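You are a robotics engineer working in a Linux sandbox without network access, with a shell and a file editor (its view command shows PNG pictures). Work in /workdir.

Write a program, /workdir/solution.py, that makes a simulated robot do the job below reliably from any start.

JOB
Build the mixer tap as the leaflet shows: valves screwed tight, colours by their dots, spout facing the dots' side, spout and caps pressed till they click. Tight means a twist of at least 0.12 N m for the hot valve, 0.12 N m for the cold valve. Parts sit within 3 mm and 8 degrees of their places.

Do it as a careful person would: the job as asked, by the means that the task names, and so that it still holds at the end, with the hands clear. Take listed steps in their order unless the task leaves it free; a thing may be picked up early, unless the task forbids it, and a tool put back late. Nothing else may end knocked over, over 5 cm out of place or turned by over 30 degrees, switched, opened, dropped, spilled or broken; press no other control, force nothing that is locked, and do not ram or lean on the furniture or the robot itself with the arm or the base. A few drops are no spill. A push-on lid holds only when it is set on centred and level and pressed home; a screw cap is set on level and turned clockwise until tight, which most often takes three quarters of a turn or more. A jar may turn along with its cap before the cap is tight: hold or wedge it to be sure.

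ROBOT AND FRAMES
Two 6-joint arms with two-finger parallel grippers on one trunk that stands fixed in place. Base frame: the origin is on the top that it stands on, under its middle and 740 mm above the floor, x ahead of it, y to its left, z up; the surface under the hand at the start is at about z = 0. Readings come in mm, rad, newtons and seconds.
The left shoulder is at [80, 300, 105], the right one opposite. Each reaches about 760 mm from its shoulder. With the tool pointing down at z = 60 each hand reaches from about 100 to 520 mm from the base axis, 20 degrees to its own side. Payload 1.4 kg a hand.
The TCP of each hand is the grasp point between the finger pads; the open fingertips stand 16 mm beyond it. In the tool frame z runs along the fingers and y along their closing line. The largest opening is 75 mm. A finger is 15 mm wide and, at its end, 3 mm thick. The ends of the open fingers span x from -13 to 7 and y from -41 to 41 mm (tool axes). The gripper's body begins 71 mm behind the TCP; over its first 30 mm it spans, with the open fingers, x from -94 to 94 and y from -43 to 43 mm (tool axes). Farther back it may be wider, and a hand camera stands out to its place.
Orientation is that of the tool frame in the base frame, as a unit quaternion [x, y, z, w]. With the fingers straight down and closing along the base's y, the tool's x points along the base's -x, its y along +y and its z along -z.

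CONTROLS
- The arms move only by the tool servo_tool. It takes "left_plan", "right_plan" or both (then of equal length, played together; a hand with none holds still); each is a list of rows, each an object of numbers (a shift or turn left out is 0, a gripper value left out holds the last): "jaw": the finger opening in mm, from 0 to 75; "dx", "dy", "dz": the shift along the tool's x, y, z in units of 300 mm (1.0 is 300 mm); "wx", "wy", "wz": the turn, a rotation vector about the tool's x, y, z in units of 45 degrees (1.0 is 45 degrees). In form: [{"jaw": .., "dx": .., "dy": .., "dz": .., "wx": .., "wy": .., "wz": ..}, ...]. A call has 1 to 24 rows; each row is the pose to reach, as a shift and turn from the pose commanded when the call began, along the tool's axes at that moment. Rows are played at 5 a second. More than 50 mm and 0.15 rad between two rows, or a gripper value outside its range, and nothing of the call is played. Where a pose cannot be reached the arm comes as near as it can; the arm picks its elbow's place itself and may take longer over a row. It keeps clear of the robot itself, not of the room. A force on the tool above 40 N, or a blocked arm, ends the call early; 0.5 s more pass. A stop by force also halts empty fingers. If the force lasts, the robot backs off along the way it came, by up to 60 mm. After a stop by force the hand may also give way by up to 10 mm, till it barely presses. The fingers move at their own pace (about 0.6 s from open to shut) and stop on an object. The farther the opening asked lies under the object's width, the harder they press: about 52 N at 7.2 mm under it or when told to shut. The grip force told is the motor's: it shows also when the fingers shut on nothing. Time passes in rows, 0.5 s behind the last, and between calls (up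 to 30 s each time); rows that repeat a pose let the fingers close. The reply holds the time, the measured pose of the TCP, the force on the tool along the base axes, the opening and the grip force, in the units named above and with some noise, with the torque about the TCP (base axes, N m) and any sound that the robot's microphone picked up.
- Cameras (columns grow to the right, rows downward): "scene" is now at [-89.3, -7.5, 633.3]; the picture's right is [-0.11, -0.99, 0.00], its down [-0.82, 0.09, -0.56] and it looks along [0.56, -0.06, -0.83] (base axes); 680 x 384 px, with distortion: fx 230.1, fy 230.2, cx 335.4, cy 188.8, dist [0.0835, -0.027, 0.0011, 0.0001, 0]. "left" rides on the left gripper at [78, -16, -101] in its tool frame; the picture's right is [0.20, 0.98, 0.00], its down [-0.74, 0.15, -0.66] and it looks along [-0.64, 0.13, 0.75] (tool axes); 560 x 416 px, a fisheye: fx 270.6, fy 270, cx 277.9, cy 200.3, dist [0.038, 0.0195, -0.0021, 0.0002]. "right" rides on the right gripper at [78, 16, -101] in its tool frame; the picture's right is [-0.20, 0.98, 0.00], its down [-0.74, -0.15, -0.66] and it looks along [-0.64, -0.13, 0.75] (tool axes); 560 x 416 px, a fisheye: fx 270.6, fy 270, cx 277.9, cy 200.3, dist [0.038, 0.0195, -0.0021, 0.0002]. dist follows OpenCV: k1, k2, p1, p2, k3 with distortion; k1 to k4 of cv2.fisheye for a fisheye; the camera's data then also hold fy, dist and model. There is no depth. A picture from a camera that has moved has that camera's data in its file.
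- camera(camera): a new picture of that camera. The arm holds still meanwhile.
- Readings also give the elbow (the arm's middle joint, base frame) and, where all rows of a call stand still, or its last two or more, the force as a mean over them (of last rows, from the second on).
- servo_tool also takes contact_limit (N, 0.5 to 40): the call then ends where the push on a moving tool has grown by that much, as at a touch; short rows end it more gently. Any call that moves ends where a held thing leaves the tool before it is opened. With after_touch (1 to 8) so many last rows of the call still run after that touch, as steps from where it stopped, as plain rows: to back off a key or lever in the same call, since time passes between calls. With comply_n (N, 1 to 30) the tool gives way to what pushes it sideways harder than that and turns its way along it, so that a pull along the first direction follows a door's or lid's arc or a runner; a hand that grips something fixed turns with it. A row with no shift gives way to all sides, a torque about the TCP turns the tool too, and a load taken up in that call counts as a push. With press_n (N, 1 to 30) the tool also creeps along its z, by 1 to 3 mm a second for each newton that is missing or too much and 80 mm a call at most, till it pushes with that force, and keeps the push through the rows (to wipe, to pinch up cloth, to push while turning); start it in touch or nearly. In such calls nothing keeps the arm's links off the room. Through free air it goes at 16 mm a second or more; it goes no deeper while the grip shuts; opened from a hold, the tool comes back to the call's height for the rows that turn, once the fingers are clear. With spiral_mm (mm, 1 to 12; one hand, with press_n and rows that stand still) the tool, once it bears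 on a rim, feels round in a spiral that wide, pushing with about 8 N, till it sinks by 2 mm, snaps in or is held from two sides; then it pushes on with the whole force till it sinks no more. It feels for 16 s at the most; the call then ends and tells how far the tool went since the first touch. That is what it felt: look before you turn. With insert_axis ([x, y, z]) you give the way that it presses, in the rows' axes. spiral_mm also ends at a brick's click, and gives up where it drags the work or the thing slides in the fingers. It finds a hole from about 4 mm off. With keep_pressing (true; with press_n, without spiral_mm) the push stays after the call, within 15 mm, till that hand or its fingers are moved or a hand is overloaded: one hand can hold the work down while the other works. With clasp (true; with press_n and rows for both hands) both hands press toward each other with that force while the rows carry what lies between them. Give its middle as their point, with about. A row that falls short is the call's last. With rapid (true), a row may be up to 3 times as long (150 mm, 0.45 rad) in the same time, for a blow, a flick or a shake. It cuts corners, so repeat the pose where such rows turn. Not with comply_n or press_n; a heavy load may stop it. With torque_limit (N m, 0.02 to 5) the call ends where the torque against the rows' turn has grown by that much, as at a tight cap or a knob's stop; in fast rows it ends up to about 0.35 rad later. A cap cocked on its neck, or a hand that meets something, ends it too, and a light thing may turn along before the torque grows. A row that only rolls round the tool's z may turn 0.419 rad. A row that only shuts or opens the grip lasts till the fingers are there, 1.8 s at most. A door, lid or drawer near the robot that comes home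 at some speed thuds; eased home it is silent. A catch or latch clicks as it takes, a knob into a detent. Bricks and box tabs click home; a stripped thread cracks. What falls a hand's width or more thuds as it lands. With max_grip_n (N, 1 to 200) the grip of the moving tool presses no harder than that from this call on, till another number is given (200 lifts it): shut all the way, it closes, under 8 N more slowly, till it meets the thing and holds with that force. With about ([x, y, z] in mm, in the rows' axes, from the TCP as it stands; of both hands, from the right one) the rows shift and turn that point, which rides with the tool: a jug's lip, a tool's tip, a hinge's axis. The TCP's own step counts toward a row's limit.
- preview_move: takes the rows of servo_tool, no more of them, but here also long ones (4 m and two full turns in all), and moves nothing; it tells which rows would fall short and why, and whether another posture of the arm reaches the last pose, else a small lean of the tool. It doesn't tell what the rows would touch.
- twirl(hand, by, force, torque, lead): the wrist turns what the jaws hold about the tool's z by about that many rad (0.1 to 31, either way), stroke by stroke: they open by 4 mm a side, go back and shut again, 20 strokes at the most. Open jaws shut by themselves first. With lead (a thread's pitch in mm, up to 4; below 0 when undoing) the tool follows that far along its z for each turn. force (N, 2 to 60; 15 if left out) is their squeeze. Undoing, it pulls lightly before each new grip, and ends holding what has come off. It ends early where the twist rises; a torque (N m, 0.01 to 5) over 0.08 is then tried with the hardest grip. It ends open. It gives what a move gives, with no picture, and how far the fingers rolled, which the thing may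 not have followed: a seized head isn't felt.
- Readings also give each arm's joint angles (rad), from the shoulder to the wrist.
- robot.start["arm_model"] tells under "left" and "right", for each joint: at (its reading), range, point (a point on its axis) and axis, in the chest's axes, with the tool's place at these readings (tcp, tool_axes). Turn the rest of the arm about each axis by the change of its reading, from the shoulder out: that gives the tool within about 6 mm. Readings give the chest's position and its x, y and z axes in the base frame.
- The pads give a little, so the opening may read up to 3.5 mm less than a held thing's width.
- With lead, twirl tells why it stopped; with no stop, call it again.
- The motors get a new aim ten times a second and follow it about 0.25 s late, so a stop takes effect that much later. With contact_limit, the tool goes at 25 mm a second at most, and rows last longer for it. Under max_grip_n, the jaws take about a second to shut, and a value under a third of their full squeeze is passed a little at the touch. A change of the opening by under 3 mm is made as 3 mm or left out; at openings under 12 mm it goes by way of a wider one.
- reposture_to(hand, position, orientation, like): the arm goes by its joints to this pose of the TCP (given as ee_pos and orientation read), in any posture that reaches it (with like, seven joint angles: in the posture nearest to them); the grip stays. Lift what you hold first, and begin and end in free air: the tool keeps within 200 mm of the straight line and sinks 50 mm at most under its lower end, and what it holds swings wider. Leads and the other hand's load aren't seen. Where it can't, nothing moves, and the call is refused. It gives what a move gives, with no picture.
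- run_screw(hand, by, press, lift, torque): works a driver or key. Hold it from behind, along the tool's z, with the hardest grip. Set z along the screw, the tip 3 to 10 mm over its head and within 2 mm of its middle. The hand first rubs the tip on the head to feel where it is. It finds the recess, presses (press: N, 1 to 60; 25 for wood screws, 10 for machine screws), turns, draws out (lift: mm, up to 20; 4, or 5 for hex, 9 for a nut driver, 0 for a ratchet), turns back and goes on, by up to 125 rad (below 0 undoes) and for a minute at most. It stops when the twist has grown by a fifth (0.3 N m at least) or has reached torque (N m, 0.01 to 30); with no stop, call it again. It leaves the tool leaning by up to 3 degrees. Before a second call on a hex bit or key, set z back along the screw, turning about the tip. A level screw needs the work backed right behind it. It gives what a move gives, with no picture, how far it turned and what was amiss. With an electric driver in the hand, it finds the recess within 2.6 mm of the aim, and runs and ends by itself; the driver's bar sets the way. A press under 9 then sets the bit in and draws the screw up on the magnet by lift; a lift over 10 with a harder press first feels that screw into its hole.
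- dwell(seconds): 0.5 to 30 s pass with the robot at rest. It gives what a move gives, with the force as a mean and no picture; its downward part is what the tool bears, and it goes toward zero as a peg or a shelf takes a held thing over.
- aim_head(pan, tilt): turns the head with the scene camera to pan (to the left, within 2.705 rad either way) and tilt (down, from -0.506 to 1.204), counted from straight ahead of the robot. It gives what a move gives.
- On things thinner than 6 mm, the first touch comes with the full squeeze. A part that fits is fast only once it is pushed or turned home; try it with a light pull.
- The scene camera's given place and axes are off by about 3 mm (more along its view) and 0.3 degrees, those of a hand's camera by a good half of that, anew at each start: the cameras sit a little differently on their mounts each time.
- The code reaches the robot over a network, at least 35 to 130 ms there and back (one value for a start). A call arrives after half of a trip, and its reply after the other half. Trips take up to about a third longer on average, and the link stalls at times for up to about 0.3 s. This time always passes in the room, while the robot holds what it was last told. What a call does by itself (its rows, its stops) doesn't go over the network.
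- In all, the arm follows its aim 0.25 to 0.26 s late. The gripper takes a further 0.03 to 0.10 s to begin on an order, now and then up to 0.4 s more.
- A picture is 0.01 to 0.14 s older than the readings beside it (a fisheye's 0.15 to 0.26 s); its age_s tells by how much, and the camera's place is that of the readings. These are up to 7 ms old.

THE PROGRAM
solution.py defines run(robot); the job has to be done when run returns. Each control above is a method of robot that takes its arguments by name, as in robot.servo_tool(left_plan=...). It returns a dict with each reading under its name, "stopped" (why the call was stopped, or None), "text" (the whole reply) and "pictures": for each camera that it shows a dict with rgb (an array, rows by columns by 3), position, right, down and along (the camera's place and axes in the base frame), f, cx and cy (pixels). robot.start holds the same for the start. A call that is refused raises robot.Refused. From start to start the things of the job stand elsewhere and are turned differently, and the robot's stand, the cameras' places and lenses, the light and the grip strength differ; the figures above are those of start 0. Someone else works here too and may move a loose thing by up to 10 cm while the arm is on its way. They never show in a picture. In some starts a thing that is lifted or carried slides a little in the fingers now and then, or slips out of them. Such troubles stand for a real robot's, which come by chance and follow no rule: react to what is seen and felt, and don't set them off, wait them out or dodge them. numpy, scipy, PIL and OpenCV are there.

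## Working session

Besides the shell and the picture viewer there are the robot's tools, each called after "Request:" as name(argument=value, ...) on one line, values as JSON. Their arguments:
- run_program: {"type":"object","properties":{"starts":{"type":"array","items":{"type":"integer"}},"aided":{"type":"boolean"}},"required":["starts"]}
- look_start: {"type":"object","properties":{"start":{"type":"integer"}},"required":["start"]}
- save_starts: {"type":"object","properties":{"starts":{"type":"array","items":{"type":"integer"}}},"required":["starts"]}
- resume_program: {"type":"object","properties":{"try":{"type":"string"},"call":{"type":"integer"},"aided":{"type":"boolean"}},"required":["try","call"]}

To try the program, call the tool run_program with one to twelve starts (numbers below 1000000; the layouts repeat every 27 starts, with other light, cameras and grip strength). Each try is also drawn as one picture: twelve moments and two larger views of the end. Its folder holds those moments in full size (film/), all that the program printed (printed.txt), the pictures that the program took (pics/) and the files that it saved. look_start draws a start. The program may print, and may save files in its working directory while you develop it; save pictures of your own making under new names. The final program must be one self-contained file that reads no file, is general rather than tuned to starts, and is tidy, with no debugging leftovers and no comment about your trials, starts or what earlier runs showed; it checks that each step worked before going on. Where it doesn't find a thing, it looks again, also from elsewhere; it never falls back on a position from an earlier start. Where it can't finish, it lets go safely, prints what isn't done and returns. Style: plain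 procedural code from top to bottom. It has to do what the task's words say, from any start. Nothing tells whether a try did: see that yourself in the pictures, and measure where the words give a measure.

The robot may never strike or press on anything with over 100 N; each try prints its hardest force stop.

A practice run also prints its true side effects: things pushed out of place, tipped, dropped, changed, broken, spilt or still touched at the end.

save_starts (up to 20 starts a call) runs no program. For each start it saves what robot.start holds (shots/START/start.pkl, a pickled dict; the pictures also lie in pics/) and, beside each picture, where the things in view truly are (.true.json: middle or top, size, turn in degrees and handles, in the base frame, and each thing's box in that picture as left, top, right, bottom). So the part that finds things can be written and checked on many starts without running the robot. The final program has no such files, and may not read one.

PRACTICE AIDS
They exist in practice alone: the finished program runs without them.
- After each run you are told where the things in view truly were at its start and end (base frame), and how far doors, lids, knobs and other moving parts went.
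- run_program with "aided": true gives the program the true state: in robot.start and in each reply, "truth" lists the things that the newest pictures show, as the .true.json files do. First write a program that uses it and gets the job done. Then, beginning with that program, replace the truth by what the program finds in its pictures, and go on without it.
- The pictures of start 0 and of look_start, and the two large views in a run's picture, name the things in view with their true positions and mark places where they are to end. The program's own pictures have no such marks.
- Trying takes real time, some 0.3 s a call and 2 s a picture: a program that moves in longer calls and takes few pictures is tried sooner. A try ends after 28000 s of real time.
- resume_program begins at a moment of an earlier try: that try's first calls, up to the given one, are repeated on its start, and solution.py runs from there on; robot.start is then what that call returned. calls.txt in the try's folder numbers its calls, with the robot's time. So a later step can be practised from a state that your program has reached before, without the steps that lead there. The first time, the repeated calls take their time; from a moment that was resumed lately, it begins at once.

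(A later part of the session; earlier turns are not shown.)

```bash
cd /workdir; cat src/b_space.py; grep -n "def view_options" -A45 src/*.py | cut -d- -f3- 
```

```text
# ------------------------------------------------------------------ shapes

# A part's frame has its origin under its foot and z along its axis. The spout's outlet lies toward -y.
# The board's frame has x from the red dot to the blue one, and the dots toward -y.
SOCKET_X = {"hot": -75.0, "cold": 75.0, None: 0.0}
SOCKET_TOP = 61.0
STEPS = [(kind, side) for kind in ("valve", "cover", "handle", "cap") for side in ("hot", "cold")] + [("spout", None)]
SEAT_Z = {"valve": 42.0, "cover": 62.0, "handle": 88.5, "cap": 106.5, "spout": 43.0}
STEM_TOP = 112.0
BLOCK_HOLES = (-40.0, 40.0)
HOLE_FLOOR = 7.0
ARC_CENTRE = np.array([0, -45, 105.2])
SPOUT_ARC = ARC_CENTRE + rot(0, np.linspace(0, np.pi, 19)) @ [0, 45, 0]
SPOUT_LINE = np.vstack([[0, 0, 35], SPOUT_ARC[::3], [0, -90, 80.6]])
MIDDLES = {"valve": 35 * UP, "cover": 13 * UP, "handle": 8.5 * UP, "cap": 6 * UP, "spout": np.array([0, -35, 80.0])}
# The height of a part's middle when it lies on its side, and its tilt then.
ON_SIDE = {"cover": (18.3, 90), "cap": (9.3, 90), "spout": (12.7, 93)}


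def middle(kind, pose):
    return pose[0] + pose[1] @ MIDDLES[kind]


def with_middle(kind, point, axes):
    return point - axes @ MIDDLES[kind], axes


def on_side(kind, spot, yaw, way):
    """The pose of a part that has tipped over one way or the other on a spot of the table."""
    height, tilt = ON_SIDE[kind]
    return with_middle(kind, spot + height * UP, rot(2, yaw) @ rot(1, way * np.radians(tilt)))


def is_upright(pose):
    return tilt_of(pose[1]) < 0.5


def solid(centre, half, R=np.eye(3), radius=0.0):
    """A box, grown by a radius across its z: also an upright cylinder."""
    return np.asarray(centre, float), np.asarray(half, float), R, float(radius)


def rod(a, b, radius):
    a, b = np.asarray(a, float), np.asarray(b, float)
    return solid((a + b) / 2, [0, 0, length(b - a) / 2], turn_onto(UP, b - a), radius)


def column(low, high, radius, x=0.0, y=0.0):
    return solid([x, y, (low + high) / 2], [0, 0, (high - low) / 2], radius=radius)


def moved(solids, pose):
    return [(pose[0] + pose[1] @ c, half, pose[1] @ R, radius) for c, half, R, radius in solids]


def solid_distance(shape, P):
    centre, half, R, radius = shape
    q = np.abs((P - centre) @ R) - half
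    x, y, z = q[..., 0], q[..., 1], q[..., 2]
    across = np.hypot(np.maximum(x, 0), np.maximum(y, 0)) + np.minimum(np.maximum(x, y), 0) - radius
    return np.hypot(np.maximum(across, 0), np.maximum(z, 0)) + np.minimum(np.maximum(across, z), 0)


SOLIDS = {
    "valve": [column(0, 19, 9), column(19, 34, 12), column(34, 46, 6.5), column(46, 70, 3.2)],
    "cover": [column(0, 18, 18.5), column(18, 26, 14)],
    "handle": [column(0, 17, 11), rod([-29, 0, 8.5], [29, 0, 8.5], 6), rod([0, -29, 8.5], [0, 29, 8.5], 6)],
    "cap": [column(0, 12.5, 9.5)],
    "spout": [column(0, 19.5, 10), column(19.5, 36, 16)] + [rod(a, b, 10) for a, b in zip(SPOUT_LINE, SPOUT_LINE[1:])],
    "board": [solid([0, 0, 7.5], [134.5, 54.4, 7.5]), solid([0, 0, 25.5], [100, 26, 10.5])]
             + [column(30, SOCKET_TOP, 19, x) for x in SOCKET_X.values()],
    "block": [solid([0, 0, 13], [75, 30, 13])],
    "stand": [solid([0, 0, 13], [35, 30, 13]), solid([0, -68, 3], [19.5, 39, 3]), column(0, 82, 8, 0, -90)],
    "leaflet": [solid([0, -24, 130], [210, 10, 150], rot(0, -0.468)), solid([0, 25, 50], [210, 72, 50]),
                solid([0, 35, 160], [210, 42, 70])],
    "wall": [solid([0, 300, 400], [2000, 300, 600])],
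}
# Balls (x, y, z, radius) that fill a part while it is carried.
BALLS = {
    "valve": np.array([[0, 0, z, r] for z, r in ((6, 9), (14, 9), (26, 12), (40, 7), (52, 5), (65, 5))], float),
    "cover": np.array([[x, y, 11, 11] for x, y in ((8, 0), (-8, 0), (0, 8), (0, -8))] + [[0, 0, 14, 13]], float),
    "handle": np.array([[x, y, 8.5, 8] for x, y in ((0, 0), (22, 0), (-22, 0), (0, 22), (0, -22))], float),
    "cap": np.array([[x, y, 6, 6] for x, y in ((4, 0), (-4, 0), (0, 4), (0, -4))], float),
    "spout": np.array([[0, 0, 9, 10], [0, 0, 26, 16], [0, 0, 55, 11], [0, 0, 80, 11], [0, -90, 85, 12]]
                      + [[*p, 12] for p in SPOUT_LINE[1:-1]], float),
}
POST = [column(0, 35, 50), column(0, 110, 38), rod([-3, 0, 100], [-180, 0, 640], 22)]
HEAD = [column(600, 720, 60, -130)]
FINGER = np.array([(x, r, z, r) for z, r, back, count in (
    (14.5, 1.5, -11, 4), (9, 2, -18, 5), (2, 2.5, -25, 5), (-6, 3.5, -33, 5), (-15, 5, -42, 4), (-26, 7, -54, 4),
    (-38, 10, -74, 4), (-52, 14, -99, 4)) for x in np.linspace(5 - r, back + r, count)])
ARM_RADII = np.array([39.0] * 5 + [37.0] * 5 + [45.0, 37.0, 37.0, 37.0])


def tool_balls(hand, jaw):
    """Balls that fill the fingers, the gripper's body and the camera, in the tool frame."""
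    finger, s = FINGER + [0, jaw / 2, 0, 0], SIDE[hand]
    body = [(x, y, -72, 12) for x in (-90, -65, -37, -9) for y in (-39, -13, 13, 39)]
    body += [(-44, 0, z, 31) for z in (-100, -125, -150, -175)] + [(-86, 0, -95, 18), (85, -17 * s, -105, 18)]
    body += [(85 - d, -17 * s * (1 - d / 130), -105 - 0.15 * d, 7) for d in (22, 36, 50, 64, 78, 92)]
    return np.vstack([finger, finger * [1, -1, 1, 1], body])


def arm_balls(hand, q, fix=None):
    fix = ARM[hand]["fix"] if fix is None else fix
    pose, (shoulder, elbow, wrist, knuckle, link) = forward(hand, q + fix[:6])
    knee = wrist - 245 * (link @ rot(1, -q[..., 3]))[..., 2]
    points = [shoulder + t * (elbow - shoulder) for t in (0.2, 0.4, 0.6, 0.8, 1)]
    points += [knee + t * (wrist - knee) for t in (0, 0.2, 0.4, 0.6, 0.8, 1)]
    points += [wrist + 35 * link[..., 2], knuckle - 55 * link[..., 0], knuckle - 78 * link[..., 0]]
    share = np.linspace(0, 1, len(points))[:, None]
    return shifted(pose, fix[6:9]), np.stack(points, -2) + share * fix[6:9]


def arm_mount(hand):
    return [column(0, 150, 68, *arm_foot(hand)[:2]), solid(arm_foot(hand), [48, 118, 62])]


def hand_solids(hand):
    """The gripper's body and fingers, in the tool frame."""
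    return [solid([-46, 0, -122], [54, 60, 74])] + [
        solid([5 - wide, sign * (opening(hand) / 2 + thick), z], [wide, thick, high]) for sign in (-1, 1)
        for wide, thick, z, high in ((12, 2, 8, 8), (21, 4, -9, 9), (40, 10, -33, 15))]


def arm_solids(hand, q):
    tool, A = arm_balls(hand, q)
    camera = rod([0, 0, -115], [104, -17 * SIDE[hand], -105], 22)
    return ([rod(A[0], A[4], 40), rod(A[5], A[10], 42), rod(A[10], A[13], 45)] + moved(hand_solids(hand) + [camera], tool)
            + [solid(a, [0, 0, 40], radius=40) for a in A[[4, 5, 10, 13]]])


def held_pose(hand):
    return chain(tool_pose(hand), ARM[hand]["held"]["in_hand"])


def held_solids(hands=SIDE):
    return [s for hand in hands if ARM[hand]["held"] for s in moved(SOLIDS[ARM[hand]["held"]["kind"]], held_pose(hand))]


def table_solids(*without):
    """The fixtures and every part that is not in a hand, less the parts and fixtures' poses named."""
    things = [(name.split()[0], pose, pose) for name, pose in WORLD["fixtures"].items()]
    things += [(part["kind"], part["pose"], part) for part in WORLD["parts"] if part["pose"]]
    return [s for kind, pose, thing in things if not any(thing is w for w in without) for s in moved(SOLIDS[kind], pose)]


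def obstacles(hand, *without, other=None):
    """All that an arm has to keep clear of besides the post, with the other arm at these joint readings or where it is."""
    other = joints(OTHER[hand]) if other is None else other
    return table_solids(*without) + arm_mount(OTHER[hand]) + arm_solids(OTHER[hand], other) + held_solids([OTHER[hand]])


def load_balls(kind, in_hand):
    balls = BALLS[kind].copy()
    balls[:, :3] = in_hand[0] + balls[:, :3] @ in_hand[1].T
    return balls


def least_gap(P, radii, solids):
    """For each row of balls, the least gap to the solids near it."""
    gap, low, high = np.full(len(P), 999.0), P.min(1) - 90, P.max(1) + 90
    for shape in solids:
        extent = np.abs(shape[2]) @ (shape[1] + shape[3] * FLAT)
        near = np.nonzero(((low < shape[0] + extent) & (high > shape[0] - extent)).all(1))[0]
        if len(near):
            gap[near] = np.minimum(gap[near], (solid_distance(shape, P[near]) - radii).min(1))
    return gap


def body_gap(hand, tool, radii, arm):
    """The least gap between the balls of a tool and of its arm, the arm's mount and the post."""
    few = np.r_[0, 2 * len(FINGER) - 1, 2 * len(FINGER):2 * len(FINGER) + 16:3, 2 * len(FINGER) + 16:len(radii)]
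    return np.min([least_gap(tool, radii, POST + HEAD + arm_mount(hand)), least_gap(arm, ARM_RADII + 20, POST + HEAD),
                   (length(tool[:, few, None] - arm[:, None, :8]) - radii[few, None] - ARM_RADII[:8]).min((1, 2))], 0)


def clearance(hand, q, jaw, solids, load=None, slack=0.01, on_table=False):
    """The tool's height over the table, and the arm's least gap to all else. slack widens the tool far from the TCP.

    The robot guards its body by the motors' readings, and can't steer the wrist across the arm's upright axis."""
    q, bare = np.atleast_2d(q), tool_balls(hand, jaw)
    balls = bare if load is None else np.vstack([bare, load])
    (p, R), arm = arm_balls(hand, q)
    tool, radii = p[:, None] + balls[:, :3] @ R.transpose(0, 2, 1), balls[:, 3] + slack * length(balls[:, :3])
    height = (tool[..., 2] - radii + 4 * on_table * (np.arange(len(balls)) < 2 * len(FINGER))).min(1)
    gap = body_gap(hand, tool, radii, arm)
    near = gap < 70
    if near.any():
        (p, R), links = arm_balls(hand, q[near], np.zeros(15))
        gap[near] = np.minimum(gap[near], body_gap(hand, p[:, None] + bare[:, :3] @ R.transpose(0, 2, 1), bare[:, 3], links) - 7)
    out = ((forward(hand, q)[1][3] - arm_foot(hand)) * rot(2, -SIDE[hand] * q[:, 0])[..., 0]).sum(1)
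    gaps = [gap, out - 30, (arm[..., 2] - ARM_RADII).min(1), least_gap(tool, radii, solids), least_gap(arm, ARM_RADII, solids)]
    return np.c_[height, np.min(gaps, 0)]


# ------------------------------------------------------------------ paths through free air

LEVERS = np.array([600, 550, 450, 260, 200, 130.0])
RANDOM = np.random.default_rng(1)


def joint_line(a, b):
    count = int(np.ceil(np.abs((b - a) * LEVERS).sum() / 20)) + 1
    return a + np.linspace(0, 1, count + 1)[:, None] * (b - a)


def way_cost(hand, corners):
    """The length of the tool's way, which counts for more high up and at the table's edge."""
    Q = np.vstack([joint_line(a, b) for a, b in zip(corners, corners[1:])])
    P = true_pose(hand, Q)[0]
    steps = length(np.diff(P, axis=0)) + 0.25 * length(np.diff(Q, axis=0) * LEVERS)
    return steps @ (1 + P[1:, 2] / 120 + 3 * ~on_table(P[1:], 80)) + 25 * len(corners)


def search_path(start, goal, free):
    """Joins two postures by two random trees through postures that are free. None if they don't meet."""
    def grow(tree, toward, limit):
        i = np.argmin(length((np.array(tree[0]) - toward) * LEVERS))
        Q = joint_line(tree[0][i], toward)
        good = free(Q[:limit])
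        count = len(good) if good.all() else np.argmin(good) - 1
        if count < 2:
            return False, None
        tree[0].append(Q[count - 1])
        tree[1].append(i)
        return count == len(Q), Q[count - 1]

    low = np.maximum(JOINT_LOW + 0.1, np.minimum(start, goal) - 0.9)
    high = np.minimum(JOINT_HIGH - 0.1, np.maximum(start, goal) + 0.9)
    low[2] = max(low[2], FORE_BEND + 0.2)
    trees = [([start], [-1]), ([goal], [-1])]
    for step in range(700):
        tree, other = trees[step % 2], trees[1 - step % 2]
        nearby = tree[0][RANDOM.integers(len(tree[0]))] + RANDOM.normal(0, 0.2, 6)
        new = grow(tree, RANDOM.uniform(low, high) if step % 3 else np.clip(nearby, low, high), 25)[1]
        if new is not None and grow(other, new, None)[0]:
            break
    else:
        return None
    halves = []
    for nodes, parents in trees:
        i, half = len(nodes) - 1, []
        while i >= 0:
            half.append(nodes[i])
            i = parents[i]
        halves.append(half)
    return halves[0][::-1] + halves[1][1:]


def cut_corners(path, joined):
    for _ in range(30):
        if len(path) > 2:
            i, j = np.sort(RANDOM.choice(len(path) - 1, 2, replace=False))
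            a, b = (path[k] + RANDOM.random() * (path[k + 1] - path[k]) for k in (i, j))
            if joined(a, b):
                path = path[:i + 1] + [a, b] + path[j + 1:]
    corners, i = path[:1], 0
    while i < len(path) - 1:
        i = next((j for j in range(len(path) - 1, i + 1, -1) if joined(path[i], path[j])), i + 1)
        corners.append(path[i])
    return corners


def draw_tight(hand, path, joined):
    """Moves and adds corners wherever that makes a path shorter and lower."""
    cost = way_cost(hand, path)
    for _ in range(400):
        i = RANDOM.integers(1, len(path))
        j = i + (i < len(path) - 1 and RANDOM.random() < 0.8)
        halfway = (path[i - 1] + path[j]) / 2
        corner = halfway + (path[i] - halfway) * (j - i) * RANDOM.uniform(0.6, 1.1) + RANDOM.normal(0, RANDOM.uniform(5, 50) / LEVERS)
        new_path = path[:i] + [corner] + path[j:]
        new_cost = way_cost(hand, new_path)
        if new_cost < cost - 2 and joint_room(hand, corner) > 0.08 and joined(path[i - 1], corner) and joined(corner, path[j]):
            path, cost = new_path, new_cost
    return path


def plan_path(hand, start, goal, jaw, solids, load, margin, slack):
    """Corners of a joint path that keeps the margin, or near its ends what gap the ends have. A load is carried short and low."""
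    ends = np.array([start, goal])
    end_gaps = clearance(hand, ends, jaw, solids, load, slack)

    def free(Q):
        near_ends = (end_gaps - 1.5 + length((Q[:, None] - ends) * LEVERS)[..., None] * [0.3, 0.12]).min(1)
        return (clearance(hand, Q, jaw, solids, load, slack) >= np.minimum([margin + WORLD["clutter"], margin], near_ends)).all(1)

    def joined(a, b):
        Q = joint_line(a, b)
        return free(Q[2::5]).all() and free(Q).all() if len(Q) > 12 else free(Q).all()

    paths = [[start, goal]] if joined(start, goal) else []
    for _ in range(0 if paths else 1 if load is None else 4):
        path = search_path(start, goal, free)
        if not path:
            break
        paths.append(cut_corners(path, joined))
    path = min(paths, key=lambda path: way_cost(hand, path), default=None)
    return path if load is None or not path else draw_tight(hand, path, joined)


src/i_calibrate.py:6:def view_options(hand, target, near, far, *without, openness=3):
    """Joint readings from which the hand's camera sees a point past the fingers, each with a score."""
    count = 12000
    axes = turn(RANDOM.normal(0, 0.55, (count, 3)) * FLAT) @ tool_axes(RANDOM.uniform(-np.pi, np.pi, count), 0)
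    sight = RANDOM.uniform([-0.52, -0.45, 1], [-0.22, 0.45, 1], (count, 3))
    distance = RANDOM.uniform(near, far, count)
    eye = target - distance[:, None] * (axes @ unit(sight)[..., None])[..., 0]
    q, room = joints_for(hand, (eye - axes @ ARM[hand]["mount"][0], axes))
    score = 2 * unit(eye - target)[:, 2] - distance / 200 - np.abs(sight[:, 1]) - 5
    for barred in ARM[hand]["barred"]:
        room[length((q - barred) * LEVERS) < 45] = 0
    good = np.nonzero((room > 0.04) & (eye[:, 2] > 0.3 * distance))[0][:600]
    if len(good):
        margin, slack = (14, 0.02) if ARM[hand]["calibrated"] else (35, 0.08)
        gaps = clearance(hand, q[good], 75, obstacles(hand), slack=slack)
        score[good] += np.minimum(gaps[:, 1], 40) / 25
        good = good[(gaps > [margin + WORLD["clutter"], margin]).all(1)]
    blocking = obstacles(hand, *without) + POST + arm_mount(hand)[:1]
    spots = target + np.vstack([circle(10, 0, 6), np.zeros(3)])
    shown = np.mean([~hidden(eye[good], np.tile(spot, (len(good), 1)), blocking, 6) for spot in spots], 0)
    return q[good], score[good] + openness * shown


def solve_calibration():
    """Fits the board's place and both arms' errors to all the views of the board so far."""
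    views, guess = WORLD["board_views"], WORLD["board_guess"]

    def unpack(x):
        fixes = {}
        for hand, values in zip(SIDE, (x[3:18], x[18:])):
            fixes[hand] = fix = values * FIX_SPREAD
            fix[6:9] -= forward(hand, HOME + fix[:6])[0][0] - forward(hand, HOME)[0][0]
        return (guess[0] + 5 * x[:3] * FLAT, rot(2, 0.02 * x[2]) @ guess[1]), fixes

    groups = {hand: [np.array(values) for values in zip(*[view[1:] for view in views if view[0] == hand])] for hand in SIDE}

    def misfit(x):
        board, fixes = unpack(x)
        terms = [x]
        for hand, group in groups.items():
            if group:
                q, p, R, whiten = group
                seen = chain(true_camera(hand, q, fixes[hand]), (p, R))
                error = (whiten @ np.c_[seen[0] - board[0], turn_vector(seen[1] @ board[1].T)][..., None])[..., 0]
                size = (error ** 2).sum(1, keepdims=True) / 12 + 1e-9
                terms.append((error * np.sqrt(np.log1p(size) / size)).ravel())
```

```bash
cd /workdir; cat src/e_picture.py | sed -n 1,90p; cat src/g_outline.py; sed -n 58,110p src/i_calibrate.py; cat runs/089_start235/pics/687_left.json; ls *.py | tr '\n' ' '
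```

```text
# ------------------------------------------------------------------ pictures

MIDDLE = np.array([330.0, 0.0, 0.0])


def project(picture, P):
    """Pixels of points given in the base frame."""
    x, y, z = np.moveaxis((P - picture["eye"]) @ picture["axes"], -1, 0)
    k = picture["dist"]
    if picture["model"] == "fisheye":
        r = np.hypot(x, y) + 1e-9
        angle = np.arctan2(r, z)
        a2 = np.minimum(angle, 1.5) ** 2
        scale = angle * (1 + a2 * (k[0] + a2 * (k[1] + a2 * (k[2] + a2 * k[3])))) / r
        u, v = x * scale, y * scale
    else:
        x, y = x / np.maximum(z, 1), y / np.maximum(z, 1)
        r2 = np.minimum(x * x + y * y, 3.5)
        scale = 1 + r2 * (k[0] + r2 * (k[1] + r2 * k[4]))
        u = x * scale + 2 * k[2] * x * y + k[3] * (r2 + 2 * x * x)
        v = y * scale + k[2] * (r2 + 2 * y * y) + 2 * k[3] * x * y
    return np.stack([picture["cx"] + picture["f"] * u, picture["cy"] + picture["fy"] * v], -1)


def sample(image, uv, how=cv2.INTER_LINEAR):
    """The image's values at these pixels; zero outside it."""
    flat = np.clip(uv, -50, 2000).reshape(-1, 2).astype(np.float32)
    values = cv2.remap(image, np.resize(flat, (len(flat) // 1024 + 1, 1024, 2)), None, how)
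    return values.reshape((-1,) + image.shape[2:])[:len(flat)].reshape(uv.shape[:-1] + image.shape[2:])


def usable(picture, uv):
    return sample(picture["open"], uv, cv2.INTER_NEAREST) > 0


def hidden(eye, P, solids, start=2.5):
    """Which points have a solid between them and the eye."""
    span = length(eye - P)
    rays, hit = unit(eye - P), np.zeros(len(P), bool)
    for shape in solids:
        size = length(shape[1] + shape[3] * FLAT)
        t = ((shape[0] - P) * rays).sum(-1)
        k = np.nonzero(~hit & (length(P + t[:, None] * rays - shape[0]) < size) & (t > -size))[0]
        t = np.maximum(t[k] - size, start)
        for _ in range(14):
            if not len(k):
                break
            gap = solid_distance(shape, P[k] + t[:, None] * rays[k])
            hit[k[(gap < 0.05) & (t < span[k])]] = True
            going = (gap >= 0.05) & (gap < 3 * size)
            k, t = k[going], (t + 1.1 * gap + 0.3)[going]
    return hit


def cover_up(picture, balls):
    """Takes the hull of these balls out of the picture's usable area."""
    spokes = unit(np.array([(x, y, z) for x in (-1, 0, 1) for y in (-1, 0, 1) for z in (-1, 0, 1)]))
    P = (balls[:, None, :3] + balls[:, None, 3:] * spokes).reshape(-1, 3)
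    P = P[unit(P - picture["eye"]) @ picture["axes"][:, 2] > 0.2]
    if len(P) > 2:
        cv2.fillConvexPoly(picture["open"], cv2.convexHull(np.round(project(picture, P)).astype(np.int32)), 0)


def cover_tool(picture, hand, tool, margin, body):
    """Takes a hand's fingers, and so many balls of its body, out of the picture's usable area."""
    balls, count = tool_balls(hand, opening(hand)) + [0, 0, 0, margin], len(FINGER)
    balls[:, :3] = tool[0] + balls[:, :3] @ tool[1].T
    for group in (balls[:count], balls[count:2 * count], balls[2 * count:2 * count + body]):
        cover_up(picture, group)


def place_camera(picture):
    """Sets a hand camera's place from the newest calibration."""
    if picture["camera"] in SIDE:
        picture["eye"], picture["axes"] = true_camera(picture["camera"], picture["q"])


def ramp(values, low, high):
    return np.clip((values - low) / (high - low), 0, 1)


def stuff_maps(picture, level, warm, red):
    """How much each pixel looks like each material, from 0 to 1. Brightness counts against the table nearby."""
    small, spread = level[::4, ::4], picture["f"] * 12 / max(picture["eye"][2], 150)
    grey = (np.abs(cv2.blur(warm, (5, 5))) < 0.03)[::4, ::4] & (picture["open"][::4, ::4] > 0)
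    shade = np.ones_like(small)
    for low, high in ((0.5, 1.8), (0.7, 1.35), (0.8, 1.2)):
        weight = (grey & (small > low * shade) & (small < high * shade)).astype(np.float32)
        shade = (cv2.GaussianBlur(weight * small, (0, 0), spread) + 0.004 * shade) / (cv2.GaussianBlur(weight, (0, 0), spread) + 0.004)
    bright = level / cv2.resize(shade, level.shape[::-1])
# ------------------------------------------------------------------ outlines

# An outline is a table of rows: point, tangent, outward direction, and the kind of step the picture shows there.
PLAIN, WARM, RED, BLUE, DARK = range(5)
COLOUR = {"hot": RED, "cold": BLUE, None: PLAIN}
# The share of an outline that has to lie on edges, and the distance over the error across and along a view.
LEAST_SHARE = {"valve": 0.36, "cover": 0.38, "handle": 0.45, "cap": 0.6, "spout": 0.36, "block": 0.5, "stand": 0.45}
SHARPNESS = np.array([700.0, 700.0, 100.0])
# Profiles of the round parts: pairs of height and radius, from the foot up.
PROFILES = {
    "foot": [(0, 0), (0, 7.4), (1.8, 8.75)],
    "seal": [(2, 8.9), (5.2, 8.9)],
    "thread": [(5.5, 8.75), (18.5, 8.75)],
    "nut": [(19, 8.75), (19, 12.5), (21, 12.5), (34, 11.8), (34, 6.5)],
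    "collar": [(34.5, 6.5), (45.8, 6.5), (45.8, 3)],
    "stem": [(46.5, 3), (68.5, 3), (70, 2), (70, 0)],
    "cover": [(0, 0), (0, 18.3), (16, 18.3), (22, 15.5), (26, 9.5), (26, 6.8)],
    "hub": [(0, 0), (0, 11), (17, 11), (17, 4.2)],
    "spoke": [(13, 3.6), (23, 5), (27, 4.8), (28.5, 3.5), (28.5, 0)],
    "cap": [(0, 0), (0, 9.3), (9.8, 9.3), (12.3, 5), (12.3, 0)],
    "spigot": [(0, 0), (0, 10), (19, 10)],
    "bulb": [(19.4, 10), (19.4, 15.9), (28.2, 15.9), (35.5, 9)],
    "outlet": [(80.6, 0), (80.6, 10.8), (94.5, 10.8), (94.5, 9)],
}


def outline(P, tangent, outward, kind):
    return np.column_stack([P, np.broadcast_to(tangent, P.shape), np.broadcast_to(outward, P.shape), np.full(len(P), kind)])


def straight(a, b, outward, kind, gap):
    count = max(1, int(length(b - a) / gap + 0.5))
    return outline(a + (np.arange(count)[:, None] + 0.5) / count * (b - a), unit(b - a), outward, kind)


def ring(centre, radius, kind, gap=2.5):
    outward = circle(1, 0, max(10, int(2 * np.pi * radius / gap)))
    return outline(centre + radius * outward, np.cross(UP, outward), outward, kind)


def border(eye, z, radius, way, kind):
    """Where a colour ends round a cylinder, upward or downward, on the side that faces the eye."""
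    rows = ring(z * UP, radius, kind, 1.6)
    rows = rows[(unit(eye - rows[:, :3]) * rows[:, 6:9]).sum(1) > 0.25]
    rows[:, 6:9] = way * UP
    return rows


def box_outline(eye, centre, half, kind):
    rows, axis = [], np.eye(3)
    for i, j, k in ((0, 1, 2), (1, 2, 0), (2, 0, 1)):
        for a, b in ((1, 1), (1, -1), (-1, 1), (-1, -1)):
            if (a * (eye - centre)[i] > half[i]) != (b * (eye - centre)[j] > half[j]):
                edge = centre + a * half[i] * axis[i] + b * half[j] * axis[j]
                rows.append(straight(edge - half[k] * axis[k], edge + half[k] * axis[k], a * axis[i] + b * axis[j], kind, 5))
    return np.vstack(rows)


def lathe(eye, profile, kind, pose=(np.zeros(3), np.eye(3)), gap=1.6):
    """The contour of a round body as seen from the eye."""
    eye = (eye - pose[0]) @ pose[1]
    profile, rows = np.array(profile, float), [np.zeros((0, 10))]
    normals = unit(np.diff(profile, axis=0) * [1, -1])
    for (z, r), (z2, r2), (out, up) in zip(profile, profile[1:], normals):
        cosine = (r * out - up * (eye[2] - z)) / (out * np.hypot(*eye[:2]) + 1e-9)
        for angle in np.arctan2(eye[1], eye[0]) + np.arccos([cosine] if abs(cosine) < 1 else []) * np.array([[1], [-1]]):
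            for way in rot(2, angle)[:, :, 0]:
                rows.append(straight(r * way + z * UP, r2 * way + z2 * UP, out * way + up * UP, kind, gap))
    for (z, r), below, above in zip(profile[1:], normals, normals[1:]):
        edge = ring(z * UP, r, kind, gap)
        faces = [normal[0] * edge[:, 6:9] + normal[1] * UP for normal in (below, above)]
        facing = [((eye - edge[:, :3]) * face).sum(1) > 0 for face in faces]
        edge[:, 6:9] = faces[0] + faces[1]
        rows.append(edge[(facing[0] != facing[1]) & (below[0] * above[1] > below[1] * above[0])])
    rows = np.vstack(rows)
    return np.c_[pose[0] + rows[:, :3] @ pose[1].T, rows[:, 3:6] @ pose[1].T, rows[:, 6:9] @ pose[1].T, rows[:, 9]]


def outline_of(kind, side, eye):
    """What a thing shows of its edges, in its own frame, to an eye given in that frame."""
    if kind == "board":
        rows = [box_outline(eye, 7.5 * UP, [134.5, 54.4, 7.5], WARM)]
        rows += [ring(np.array([x, -40.8, 15]), 9.85, colour) for x, colour in ((-75, RED), (75, BLUE))]
        rows += [ring(screw, 3.85, PLAIN) for screw in patch([-122.2, 122.2], [-42, 42], 15.5)]
        rows += [ring(np.array([x, 0, SOCKET_TOP]), r, PLAIN, 3.5) for x in SOCKET_X.values() for r in (19.05, 9.7 if x else 10.5)]
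    elif kind == "block":
        rows = [box_outline(eye, 13 * UP, [75, 30, 13], WARM)] + [ring(np.array([x, 0, 26]), 10.5, DARK) for x in BLOCK_HOLES]
    elif kind == "stand":
        rows = [box_outline(eye, centre, half, WARM) for centre, half, _, _ in SOLIDS["stand"][:2]]
        rows += [lathe(eye, [(8, 8), (80, 8)], WARM, (SPOUT_ARC[-1] * FLAT, np.eye(3)), 4)]
    elif kind == "valve":
        rows = [lathe(eye, PROFILES[name], WARM) for name in ("foot", "thread", "nut", "stem")]
        rows += [lathe(eye, PROFILES[name], COLOUR[side]) for name in ("seal", "collar")]
        rows += [border(eye, z, r, way, COLOUR[side]) for z, r, way in ((2, 8.9, -1), (5.2, 8.9, 1), (34, 6.5, -1))]
    elif kind == "handle":
        rows = [lathe(eye, PROFILES["spoke"], PLAIN, (8.5 * UP, rot(2, a) @ rot(1, np.pi / 2))) for a in YAWS[::6]]
        rows += [lathe(eye, PROFILES["hub"], PLAIN), ring(17 * UP, 4.2, DARK, 1.6)]
    elif kind == "spout":
        line = np.vstack([SPOUT_LINE[:1], SPOUT_ARC, SPOUT_LINE[-1:] + 14 * UP])
        rows = [lathe(eye, [(0, 9), (length(b - a), 9)], PLAIN, (a, turn_onto(UP, b - a)), 3) for a, b in zip(line, line[1:])]
        rows += [lathe(eye, PROFILES["spigot"], WARM, gap=1.2), lathe(eye, PROFILES["bulb"], PLAIN)]
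        rows += [lathe(eye, PROFILES["outlet"], PLAIN, (SPOUT_ARC[-1] * FLAT, np.eye(3)))]
    elif kind == "cover":
        rows = [lathe(eye, PROFILES["cover"], PLAIN)]
        rows += [ring(26 * UP, 6.8, DARK, 0.8)] if eye[2] > 26 else [ring(0 * UP, 14.2, PLAIN)] if eye[2] < 0 else []
    else:
        rows = [lathe(eye, PROFILES["cap"], COLOUR[side], gap=1.2)]
    return np.vstack(rows)


def edge_response(picture, uv, normal, kind, width=0.6):
    """The strength of the step across each outline point, where it is of the kind expected."""
    inner, outer = (sample(picture["image"], uv + sign * width * normal, cv2.INTER_CUBIC) for sign in (-1, 1))
    step = length(inner - outer)
    a, b = uv - (width + 1.4) * normal, uv + (width + 1.4) * normal
    warm, red = (sample(picture[name], a) - sample(picture[name], b) for name in ("warm", "red"))
    gate = np.select([kind == WARM, kind == RED, kind == BLUE, kind == DARK],
                     [warm / 0.08, red / 0.1, -warm / 0.1, (outer - inner).sum(-1) / (step + 1e-6)], 1.0)
    return step * np.clip(gate, 0, 1) * usable(picture, a) * usable(picture, b)


def visible_outline(picture, kind, side, pose, others):
    """Points, pixels, outward normals in the picture and kinds of those outline points that the camera can see."""
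    rows = outline_of(kind, side, (picture["eye"] - pose[0]) @ pose[1])
    P = pose[0] + rows[:, :3] @ pose[1].T
    uv = project(picture, P)
    along, outward = (project(picture, P + 0.05 * rows[:, i:i + 3] @ pose[1].T) - uv for i in (3, 6))
    normal = unit(along[:, ::-1] * [-1, 1])
    normal *= np.where((normal * outward).sum(1) < 0, -1, 1)[:, None]
    seen = usable(picture, uv + 2 * normal) & usable(picture, uv - 2 * normal) & (length(along) > 0.01)
    core = [(c, np.maximum(half - 0.5, 0), R, max(r - 1.6, 0)) for c, half, R, r in moved(SOLIDS[kind], pose) if kind != "cap"]
    seen[seen] = ~hidden(picture["eye"], P[seen], core + others + picture["solids"])
    return P[seen], uv[seen], normal[seen], rows[seen, 9]


def nudged(pose, change):
    return pose[0] + change[:3], turn(change[3:]) @ pose[1]


def carried(cov, arm):
    """A covariance of shifts and turns about one point, told about a point this far from it."""
    spread = np.block([[np.eye(3), -np.cross(np.eye(3), arm)], [np.zeros((3, 3)), np.eye(3)]])
    return spread @ cov @ spread.T


def doubt(pose, pivot, shifts, turns, axes=np.eye(3)):
    """Covariance of a pose that may be shifted along, and turned about, axes through a pivot. Turns in degrees."""
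    spread = np.kron(np.eye(2), axes) * np.r_[np.broadcast_to(shifts, 3), np.radians(np.broadcast_to(turns, 3))]
    return carried(spread @ spread.T, pose[0] - pivot)


def fit_outline(picture, kind, side, pose, cov, others, change=np.zeros(6), reaches=(6, 4, 2.5, 1.5, 1.5)):
    """Moves a pose, as far as its covariance allows, till the thing's outline lies on the picture's edges."""
    prior = np.linalg.inv(cov)
    for reach in reaches:
        now = nudged(pose, change)
        P, uv, normal, kinds = visible_outline(picture, kind, side, now, others)
        if len(P) < 8:
            return dict(pose=pose, support=0, share=0, strain=0, merit=-99)
        steps, i = np.arange(-reach - 0.5, reach + 0.6, 0.25), np.arange(len(P))
        response = edge_response(picture, uv[:, None] + steps[:, None] * normal[:, None], normal[:, None], kinds[:, None])
        inner = response[:, 1:-1]
        peaks = inner * ((inner >= response[:, :-2]) & (inner > response[:, 2:]))
        j = (np.sqrt(peaks) * np.exp(-0.5 * (steps[1:-1] / reach) ** 2)).argmax(1)
        a, b, c = response[i, j], response[i, j + 1], response[i, j + 2]
        offset = steps[j + 1] + 0.125 * np.clip((a - c) / np.minimum(a - 2 * b + c, -1e-9), -1, 1)
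        weight = ramp(peaks[i, j], 0.04, 0.19)
        slope = np.stack([((project(picture, P + 0.05 * e) - uv) * normal).sum(1) / 0.05 for e in np.eye(3)], 1)
        J = np.c_[slope, np.cross(P - now[0], slope)]
        step, scale = np.zeros(6), max(0.5, reach / 3.5)
        for _ in range(6):
            w = 0.25 * weight / (1 + ((offset - J @ step) / scale) ** 2) ** 1.5 / scale ** 2
            info = J.T @ (J * w[:, None])
            step = np.linalg.solve(info + prior, J.T @ (w * offset) - prior @ change)
        change = np.r_[change[:3] + step[:3], turn_vector(turn(step[3:]) @ turn(change[3:]))]
    support, strain = (weight * np.exp(-0.5 * ((offset - J @ step) / 0.7) ** 2)).sum(), change @ prior @ change
    return dict(pose=nudged(pose, change), change=change, info=info, cov=np.linalg.inv(info + prior), support=support,
                share=support / len(P), strain=strain, merit=support - 0.35 * len(P) - strain / 2)


def seek_outline(picture, kind, side, pose, cov, others, reach, count=3):
    """Fits an outline from the few shifts in the picture, up to reach pixels, at which it lies best on edges."""
    P, uv, normal, kinds = visible_outline(picture, kind, side, pose, others)
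    if len(P) < 8:
        return fit_outline(picture, kind, side, pose, cov, others)
    P, uv, normal, kinds = (values[::len(P) // 130 + 1] for values in (P, uv, normal, kinds))
    shifts = np.stack(np.meshgrid(*[np.arange(-reach, reach + 0.1, 2.0)] * 2), -1)
    response = np.minimum(edge_response(picture, uv + shifts[:, :, None], normal, kinds, 1.5), 0.5)
    score = (response @ np.where(kinds == PLAIN, 0.4, 1)).astype(np.float32)
    peaks = score >= cv2.dilate(score, np.ones((5, 5)))
    slope = np.stack([(project(picture, P + 0.05 * e) - uv) / 0.05 for e in np.eye(3)], -1)
    J = np.concatenate([slope, np.cross((P - pose[0])[:, None], slope)], -1).mean(0)
    gain = cov @ J.T @ np.linalg.inv(J @ cov @ J.T + np.eye(2))
    fits = [fit_outline(picture, kind, side, pose, cov, others, gain @ shift)
            for shift in shifts[peaks][np.argsort(-score[peaks])[:count]]]
    return max(fits, key=lambda fit: fit["merit"])


def refine(picture, kind, side, pose, cov, blur, others, reach):
    """A pose and its covariance, bettered by a picture whose own errors have the covariance blur. None if it doesn't show."""
    way = pose[0] - picture["eye"]
    blur = blur + doubt(pose, pose[0], length(way) / SHARPNESS, 0.3, turn_onto(UP, way))
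    fit = seek_outline(picture, kind, side, pose, cov + blur, others, reach)
    if fit["share"] < LEAST_SHARE[kind] or fit["support"] < 8 or fit["strain"] > 16:
        return None
    gain = cov @ np.linalg.inv(cov + blur)
    return dict(fit, pose=nudged(pose, gain @ fit["change"]), cov=cov - gain @ (cov + blur - fit["cov"]) @ gain.T)


        ARM[hand]["fix"] = fixes[hand]


def note_board(picture, fit):
    """Adds a fit of the board to the calibration."""
    hand = picture["camera"]
    noise = doubt(fit["pose"], true_pose(hand, picture["q"])[0], 0.6, 0.2)
    cov = noise + np.linalg.inv(fit["info"] + np.diag([1e-3] * 3 + [30] * 3))
    seen = chain(inverse((picture["eye"], picture["axes"])), fit["pose"])
    WORLD["board_views"].append((hand, picture["q"], *seen, np.linalg.cholesky(np.linalg.inv(cov)).T))
    solve_calibration()
    place_camera(picture)


def measure_board(picture, rough, share=0.58, support=40):
    """The board as one picture shows it, or None. Before an arm is calibrated it may be far from where it is expected."""
    board, others = WORLD["board"], table_solids(WORLD["board"]) + held_solids()
    if rough:
        starts = [pose for _, pose in locate([picture], "board", board[0], 90, 3, yaw_of(board[1]) + np.radians(np.arange(-12, 13, 2)))]
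        fits = [seek_outline(picture, "board", None, pose, doubt(pose, board[0], 12, 4), others, 10) for pose in starts]
        fits.append(seek_outline(picture, "board", None, board, doubt(board, picture["eye"], 10, 3.5), others, 40))
    else:
        fits = [seek_outline(picture, "board", None, board, doubt(board, picture["eye"], 3, 1), others, 8, 2)]
    fit = max(fits, key=lambda fit: fit["support"])
    return fit if fit["share"] > share and fit["support"] > (90 if rough else support) else None


def calibrate(hand, wanted=8):
    """Looks at the board from postures that differ widely. Returns the pictures, with their cameras corrected."""
    target = WORLD["board"][0] + 70 * UP
    pictures, visited, good = [], [], 0
    for _ in range(2 * wanted):
        q, score = view_options(hand, target, 200 if good else 280, 380)
        if len(q) < 5:
            q, score = view_options(hand, target, 250, 620)
        if not len(q):
            break
        if visited:
            score = score + 4 * length((q[:, None] - np.array(visited)) * [1, 0.7, 0.7, 1, 1.3, 0.6]).min(1)
        visited.append(q[score.argmax()])
        if not travel(hand, visited[-1], 75):
            continue
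        pictures.append(photograph(hand))
        fit = measure_board(pictures[-1], good < 4)
        if fit:
            note_board(pictures[-1], fit)
            good += 1
        if good >= wanted:
            break
    ARM[hand]["calibrated"] = good >= 4
    return pictures


{"position": [130.7, 395.5, 243.9], "right": [-0.0595, 0.9788, -0.1965], "down": [0.4616, 0.2014, 0.864], "along": [0.8851, -0.0392, -0.4637], "f": 270.6, "cx": 277.9, "cy": 200.3, "fy": 270.0, "dist": [0.038, 0.0195, -0.0021, 0.0002], "model": "fisheye", "age_s": 0.177}c1.py c2.py cam.py caps.py cp1.py cp2.py cp3.py d1.py d2.py d3.py d4.py d5.py d6.py d7.py d8.py d9.py dbg.py dbg_end.py dev.py dev2.py dev3.py dr.py e.py e1.py e10.py e11.py e12.py e13.py e14.py e2.py e3.py e4.py e5.py e6.py e7.py e8.py e9.py ed.py ed1.py ed2.py fs.py fs2.py g1.py g2.py h1.py h2.py h3.py h4.py h5.py h6.py h7.py h8.py k1.py k2.py kin.py knock.py last.py lib0.py look.py mont.py nut.py off.py os1.py os2.py os3.py os4.py os5.py p1.py p2.py p3.py p4.py p5.py p6.py p7.py ph.py ph2.py plan0.py pv.py q1.py q10.py q11.py q12.py q13.py q14.py q15.py q16.py q17.py q18.py q19.py q2.py q20.py q21.py q22.py q23.py q24.py q25.py q3.py q30.py q31.py q32.py q33.py q34.py q35.py q36.py q37.py q38.py q39.py q4.py q40.py q41.py q42.py q43.py q44.py q45.py q46.py q47.py q5.py q6.py q7.py q8.py q9.py r.py s1.py s2.py s3.py s4.py s5.py sl.py sol_084.py sol_new.py solution.py sp.py sp2.py sp3.py st.py stress.py sub.py summ.py t.py t1.py t10.py t11.py t12.py t13.py t2.py t2b.py t2c.py t3.py t4.py t5.py t6.py t7.py t8.py t9.py t_230.py t_drop.py t_far.py t_sp.py tl.py tl2.py top.py tt.py v1.py v2.py v3.py vdev.py vis.py viz.py 
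```

```bash
cd /workdir; sed -n 90,161p src/e_picture.py; cat off.py; cat t_sp.py; cat t_230.py
```

```text
    bright = level / cv2.resize(shade, level.shape[::-1])
    light, dark, plain = ramp(bright, 1.12, 1.35), ramp(bright, 0.5, 0.3), ramp(np.abs(warm), 0.13, 0.08)
    ruddy = ramp(red - 0.55 * warm, 0.02, 0.1) * ramp(red, 0.12, 0.25)
    warmest = 0.3 if picture["camera"] in SIDE else 0.42
    return dict(table=ramp(np.abs(warm), 0.07, 0.035) * (1 - light) * (1 - dark), metal=np.maximum(light, 0.6 * dark) * plain,
                dark=dark, paper=ramp(bright, 1.2, 1.5) * plain, wood=ramp(warm, 0.06, 0.11) * ramp(warm, warmest, warmest - 0.08),
                red=ruddy, brass=ramp(warm, 0.12, 0.24) * (1 - ruddy), blue=ramp(warm, -0.04, -0.13))


def table_colour(picture, rgb):
    """The colour of the bare table: the largest cool and evenly tinted share of what lies in its plane."""
    P = np.stack(np.meshgrid(np.arange(-50, 800, 11.0), np.arange(-700, 700, 11.0), 0), -1).reshape(-1, 3)
    P = P[usable(picture, project(picture, P)) & (length(P - (WORLD["board"] or (MIDDLE,))[0]) < 450)]
    P = P[~hidden(picture["eye"], P, table_solids())]
    colours = sample(cv2.blur(rgb, (5, 5)), project(picture, P)) if len(P) > 30 else rgb[picture["open"] > 0]
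    colours = colours[colours.sum(1) >= np.percentile(colours.sum(1), 15)] + 1
    tint = (colours[:, 0] - colours[:, 2]) / colours.sum(1)
    cool = np.percentile(tint, 25)
    for _ in range(3):
        bare = np.abs(tint - cool) <= max(0.018, np.abs(tint - cool).min())
        cool = np.median(tint[bare])
    return np.median(colours[bare], 0)


def develop(camera, data):
    """A picture with the table's colour turned to (1, 1, 1), and the robot masked out or listed as solids in the way.

    Bright light washes the colours out. The head's search goes by them alone, so its pictures get their contrast back."""
    given = np.array(data["position"], float), turn(turn_vector(np.array([data["right"], data["down"], data["along"]]).T))
    picture = dict(data, camera=camera, eye=given[0], axes=given[1], solids=[])
    rgb = data["rgb"].astype(np.float32)
    picture["open"] = np.zeros(rgb.shape[:2], np.uint8)
    picture["open"][2:-2, 2:-2] = 1
    if camera in SIDE:
        rows, columns = np.indices(rgb.shape[:2])
        picture["open"][np.hypot(columns - data["cx"], rows - data["cy"]) > 292] = 0
        picture["q"] = joints(camera)
        if ARM[camera]["held"]:
            picture["solids"] = moved(hand_solids(camera), tool_pose(camera))
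        else:
            cover_tool(picture, camera, chain(given, inverse(ARM[camera]["mount"])), 1.5, 21)
        place_camera(picture)
    for hand in set(SIDE) - {camera}:
        if camera in SIDE and not is_parked(hand):
            picture["solids"] += arm_solids(hand, joints(hand))
            continue
        tool, arm = arm_balls(hand, joints(hand))
        links = np.c_[np.vstack([arm_foot(hand) + 30 * UP, arm]), np.r_[45, ARM_RADII]]
        for i in range(len(links) - 1):
            cover_up(picture, links[i:i + 2])
        cover_tool(picture, hand, tool, 10, 99)
    table = table_colour(picture, rgb)
    contrast = 1.0 if camera in SIDE else max(1.0, float(table.mean()) / 92)
    image = cv2.GaussianBlur((rgb / table) ** contrast, (0, 0), 0.7)
    total = image.sum(2) + 0.35
    warm, red = (image[..., 0] - image[..., 2]) / total, (image[..., 0] - image[..., 1]) / total
    picture.update(image=image, warm=warm, red=red)
    picture["stuff"] = stuff_maps(picture, image.mean(2), warm, red)
    return picture


def photograph(camera):
    return develop(camera, call("camera", camera=camera)["pictures"][camera])


def note_mounts(start):
    for hand in SIDE:
        data = start["pictures"][hand]
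        axes = turn(turn_vector(np.array([data["right"], data["down"], data["along"]]).T))
        ARM[hand]["mount"] = np.array([77.7, -16.1 * SIDE[hand], -101.0]), read_pose(hand)[1].T @ axes


import glob,json,pickle,time,sys
import numpy as np
for f in sorted(glob.glob('/workdir/'+__import__('os').environ.get('SRC','src')+'/[a-y]_*.py')): exec(compile(open(f).read(),f,'exec'))
np.set_printoptions(precision=2,suppress=True,linewidth=170)
KINDS={'valve cover':'cover','cross handle':'handle','hot valve':'valve','cold valve':'valve','index cap':'cap','spout':'spout'}
def truth_pose(t):
    R=rot(2,np.radians(t['yaw']))@rot(1,np.radians(t['tilt'])); c=np.array(t['centre'],float); k=KINDS.get(t['name'])
    if k=='spout': return c-R@[0,-43,80.5],R
    if k is None: return c*FLAT,R
    return c-R[:,2]*{'valve':35,'cover':13,'handle':8.5,'cap':6.25}[k],R
def truth_list(i):
    T={}
    for c in ['scene','left','right']:
        for t in json.load(open(f'/workdir/shots/{i}/pics/000_{c}.true.json'))['things']: T[(t['name'],tuple(t['centre']))]=t
    return list(T.values())
def world_of(T):
    sp=[t for t in T if t['name']=='spout'][0]; B=rot(2,np.radians(sp['yaw'])); b=np.array(sp['centre'])*FLAT-B@[200,105,0]
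    board=(b,B); F=dict(board=board,block=chain(board,(np.array([-250.,90,0]),np.eye(3))),stand=(truth_pose(sp)[0]*FLAT,B),wall=chain(board,(np.array([0,480.,0]),np.eye(3))))
    P=[]
    for t in T:
        if t['name']=='tap leaflet': F['leaflet']=truth_pose(t)
        else: P.append(dict(kind=KINDS[t['name']],side=t['name'].split()[0] if KINDS[t['name']]=='valve' else None,pose=truth_pose(t),seated=False))
    return board,F,P
def load(i):
    NOW.clear(); NOW.update(pickle.load(open(f'/workdir/shots/{i}/start.pkl','rb')))
    WORLD['board'],WORLD['fixtures'],WORLD['parts']=world_of(truth_list(i))
    g=np.stack(np.meshgrid(np.arange(-420,450,50.),np.arange(-270,250,50.),0),-1).reshape(-1,3); WORLD['spots']=WORLD['board'][0]+g@WORLD['board'][1].T
def run(robot):
    resume(robot,'076_start153',('spout',None))
    part,plan=plan_for(find_parts('spout',None,1),None); hand=plan['hand']; part['lay']=part['pose']; WORLD['misses']=0; NOW['clicked']=False
    pick_up(part,plan)
    for k in range(5):
        WORLD['misses']=0
        score, seat = best_seat(hand, 'spout', None, part["in_hand"], part["width"], obstacles(hand))
        print(feed(hand, chain(inverse(WORLD["board"]), seat)),WORLD['misses'])
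        if NOW['clicked']: break
        nudge(hand,35*UP)
def carry_out(kind, side):
    """Does one step of the leaflet, and begins it anew if a fit or a plan breaks down in its arithmetic."""
    for _ in range(3):
        try:
            return mount(kind, side)
        except (ValueError, IndexError, TypeError) as error:
            print(f"Beginning the {kind} anew after: {error}")
    return False


def run(robot):
    NOW.update(robot.start, robot=robot)
    A,W=pickle.load(open('/workdir/st230.pkl','rb')); ARM.update(A); WORLD.update(W)
    call('dwell',seconds=.5)
    WORLD['fallen']={'handle'}; search_again(np.array([500.,230,0])); WORLD['unseen']=WORLD['unseen'][:0]
    left_over, square = list(STEPS[5:]), {}
    if True:
        while left_over and carry_out(*left_over[0]):
            kind, side = left_over.pop(0)
            for part in WORLD["parts"] if kind in CLICKING else ():
                if part["seated"] and part["kind"] == "handle" and side in (None, part["seated"][1]):
                    square[part["seated"][1]] = square_up(part)
        for hand in SIDE:
            set_aside(hand)
            park(hand)
    faults = [f"the {side} {kind}" if side else f"the {kind}" for kind, side in left_over]
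    faults += [f"squaring the {side} handle" for side in square if not square[side]]
    print("Not done: " + ", ".join(faults) if faults else "The tap is built.")
```

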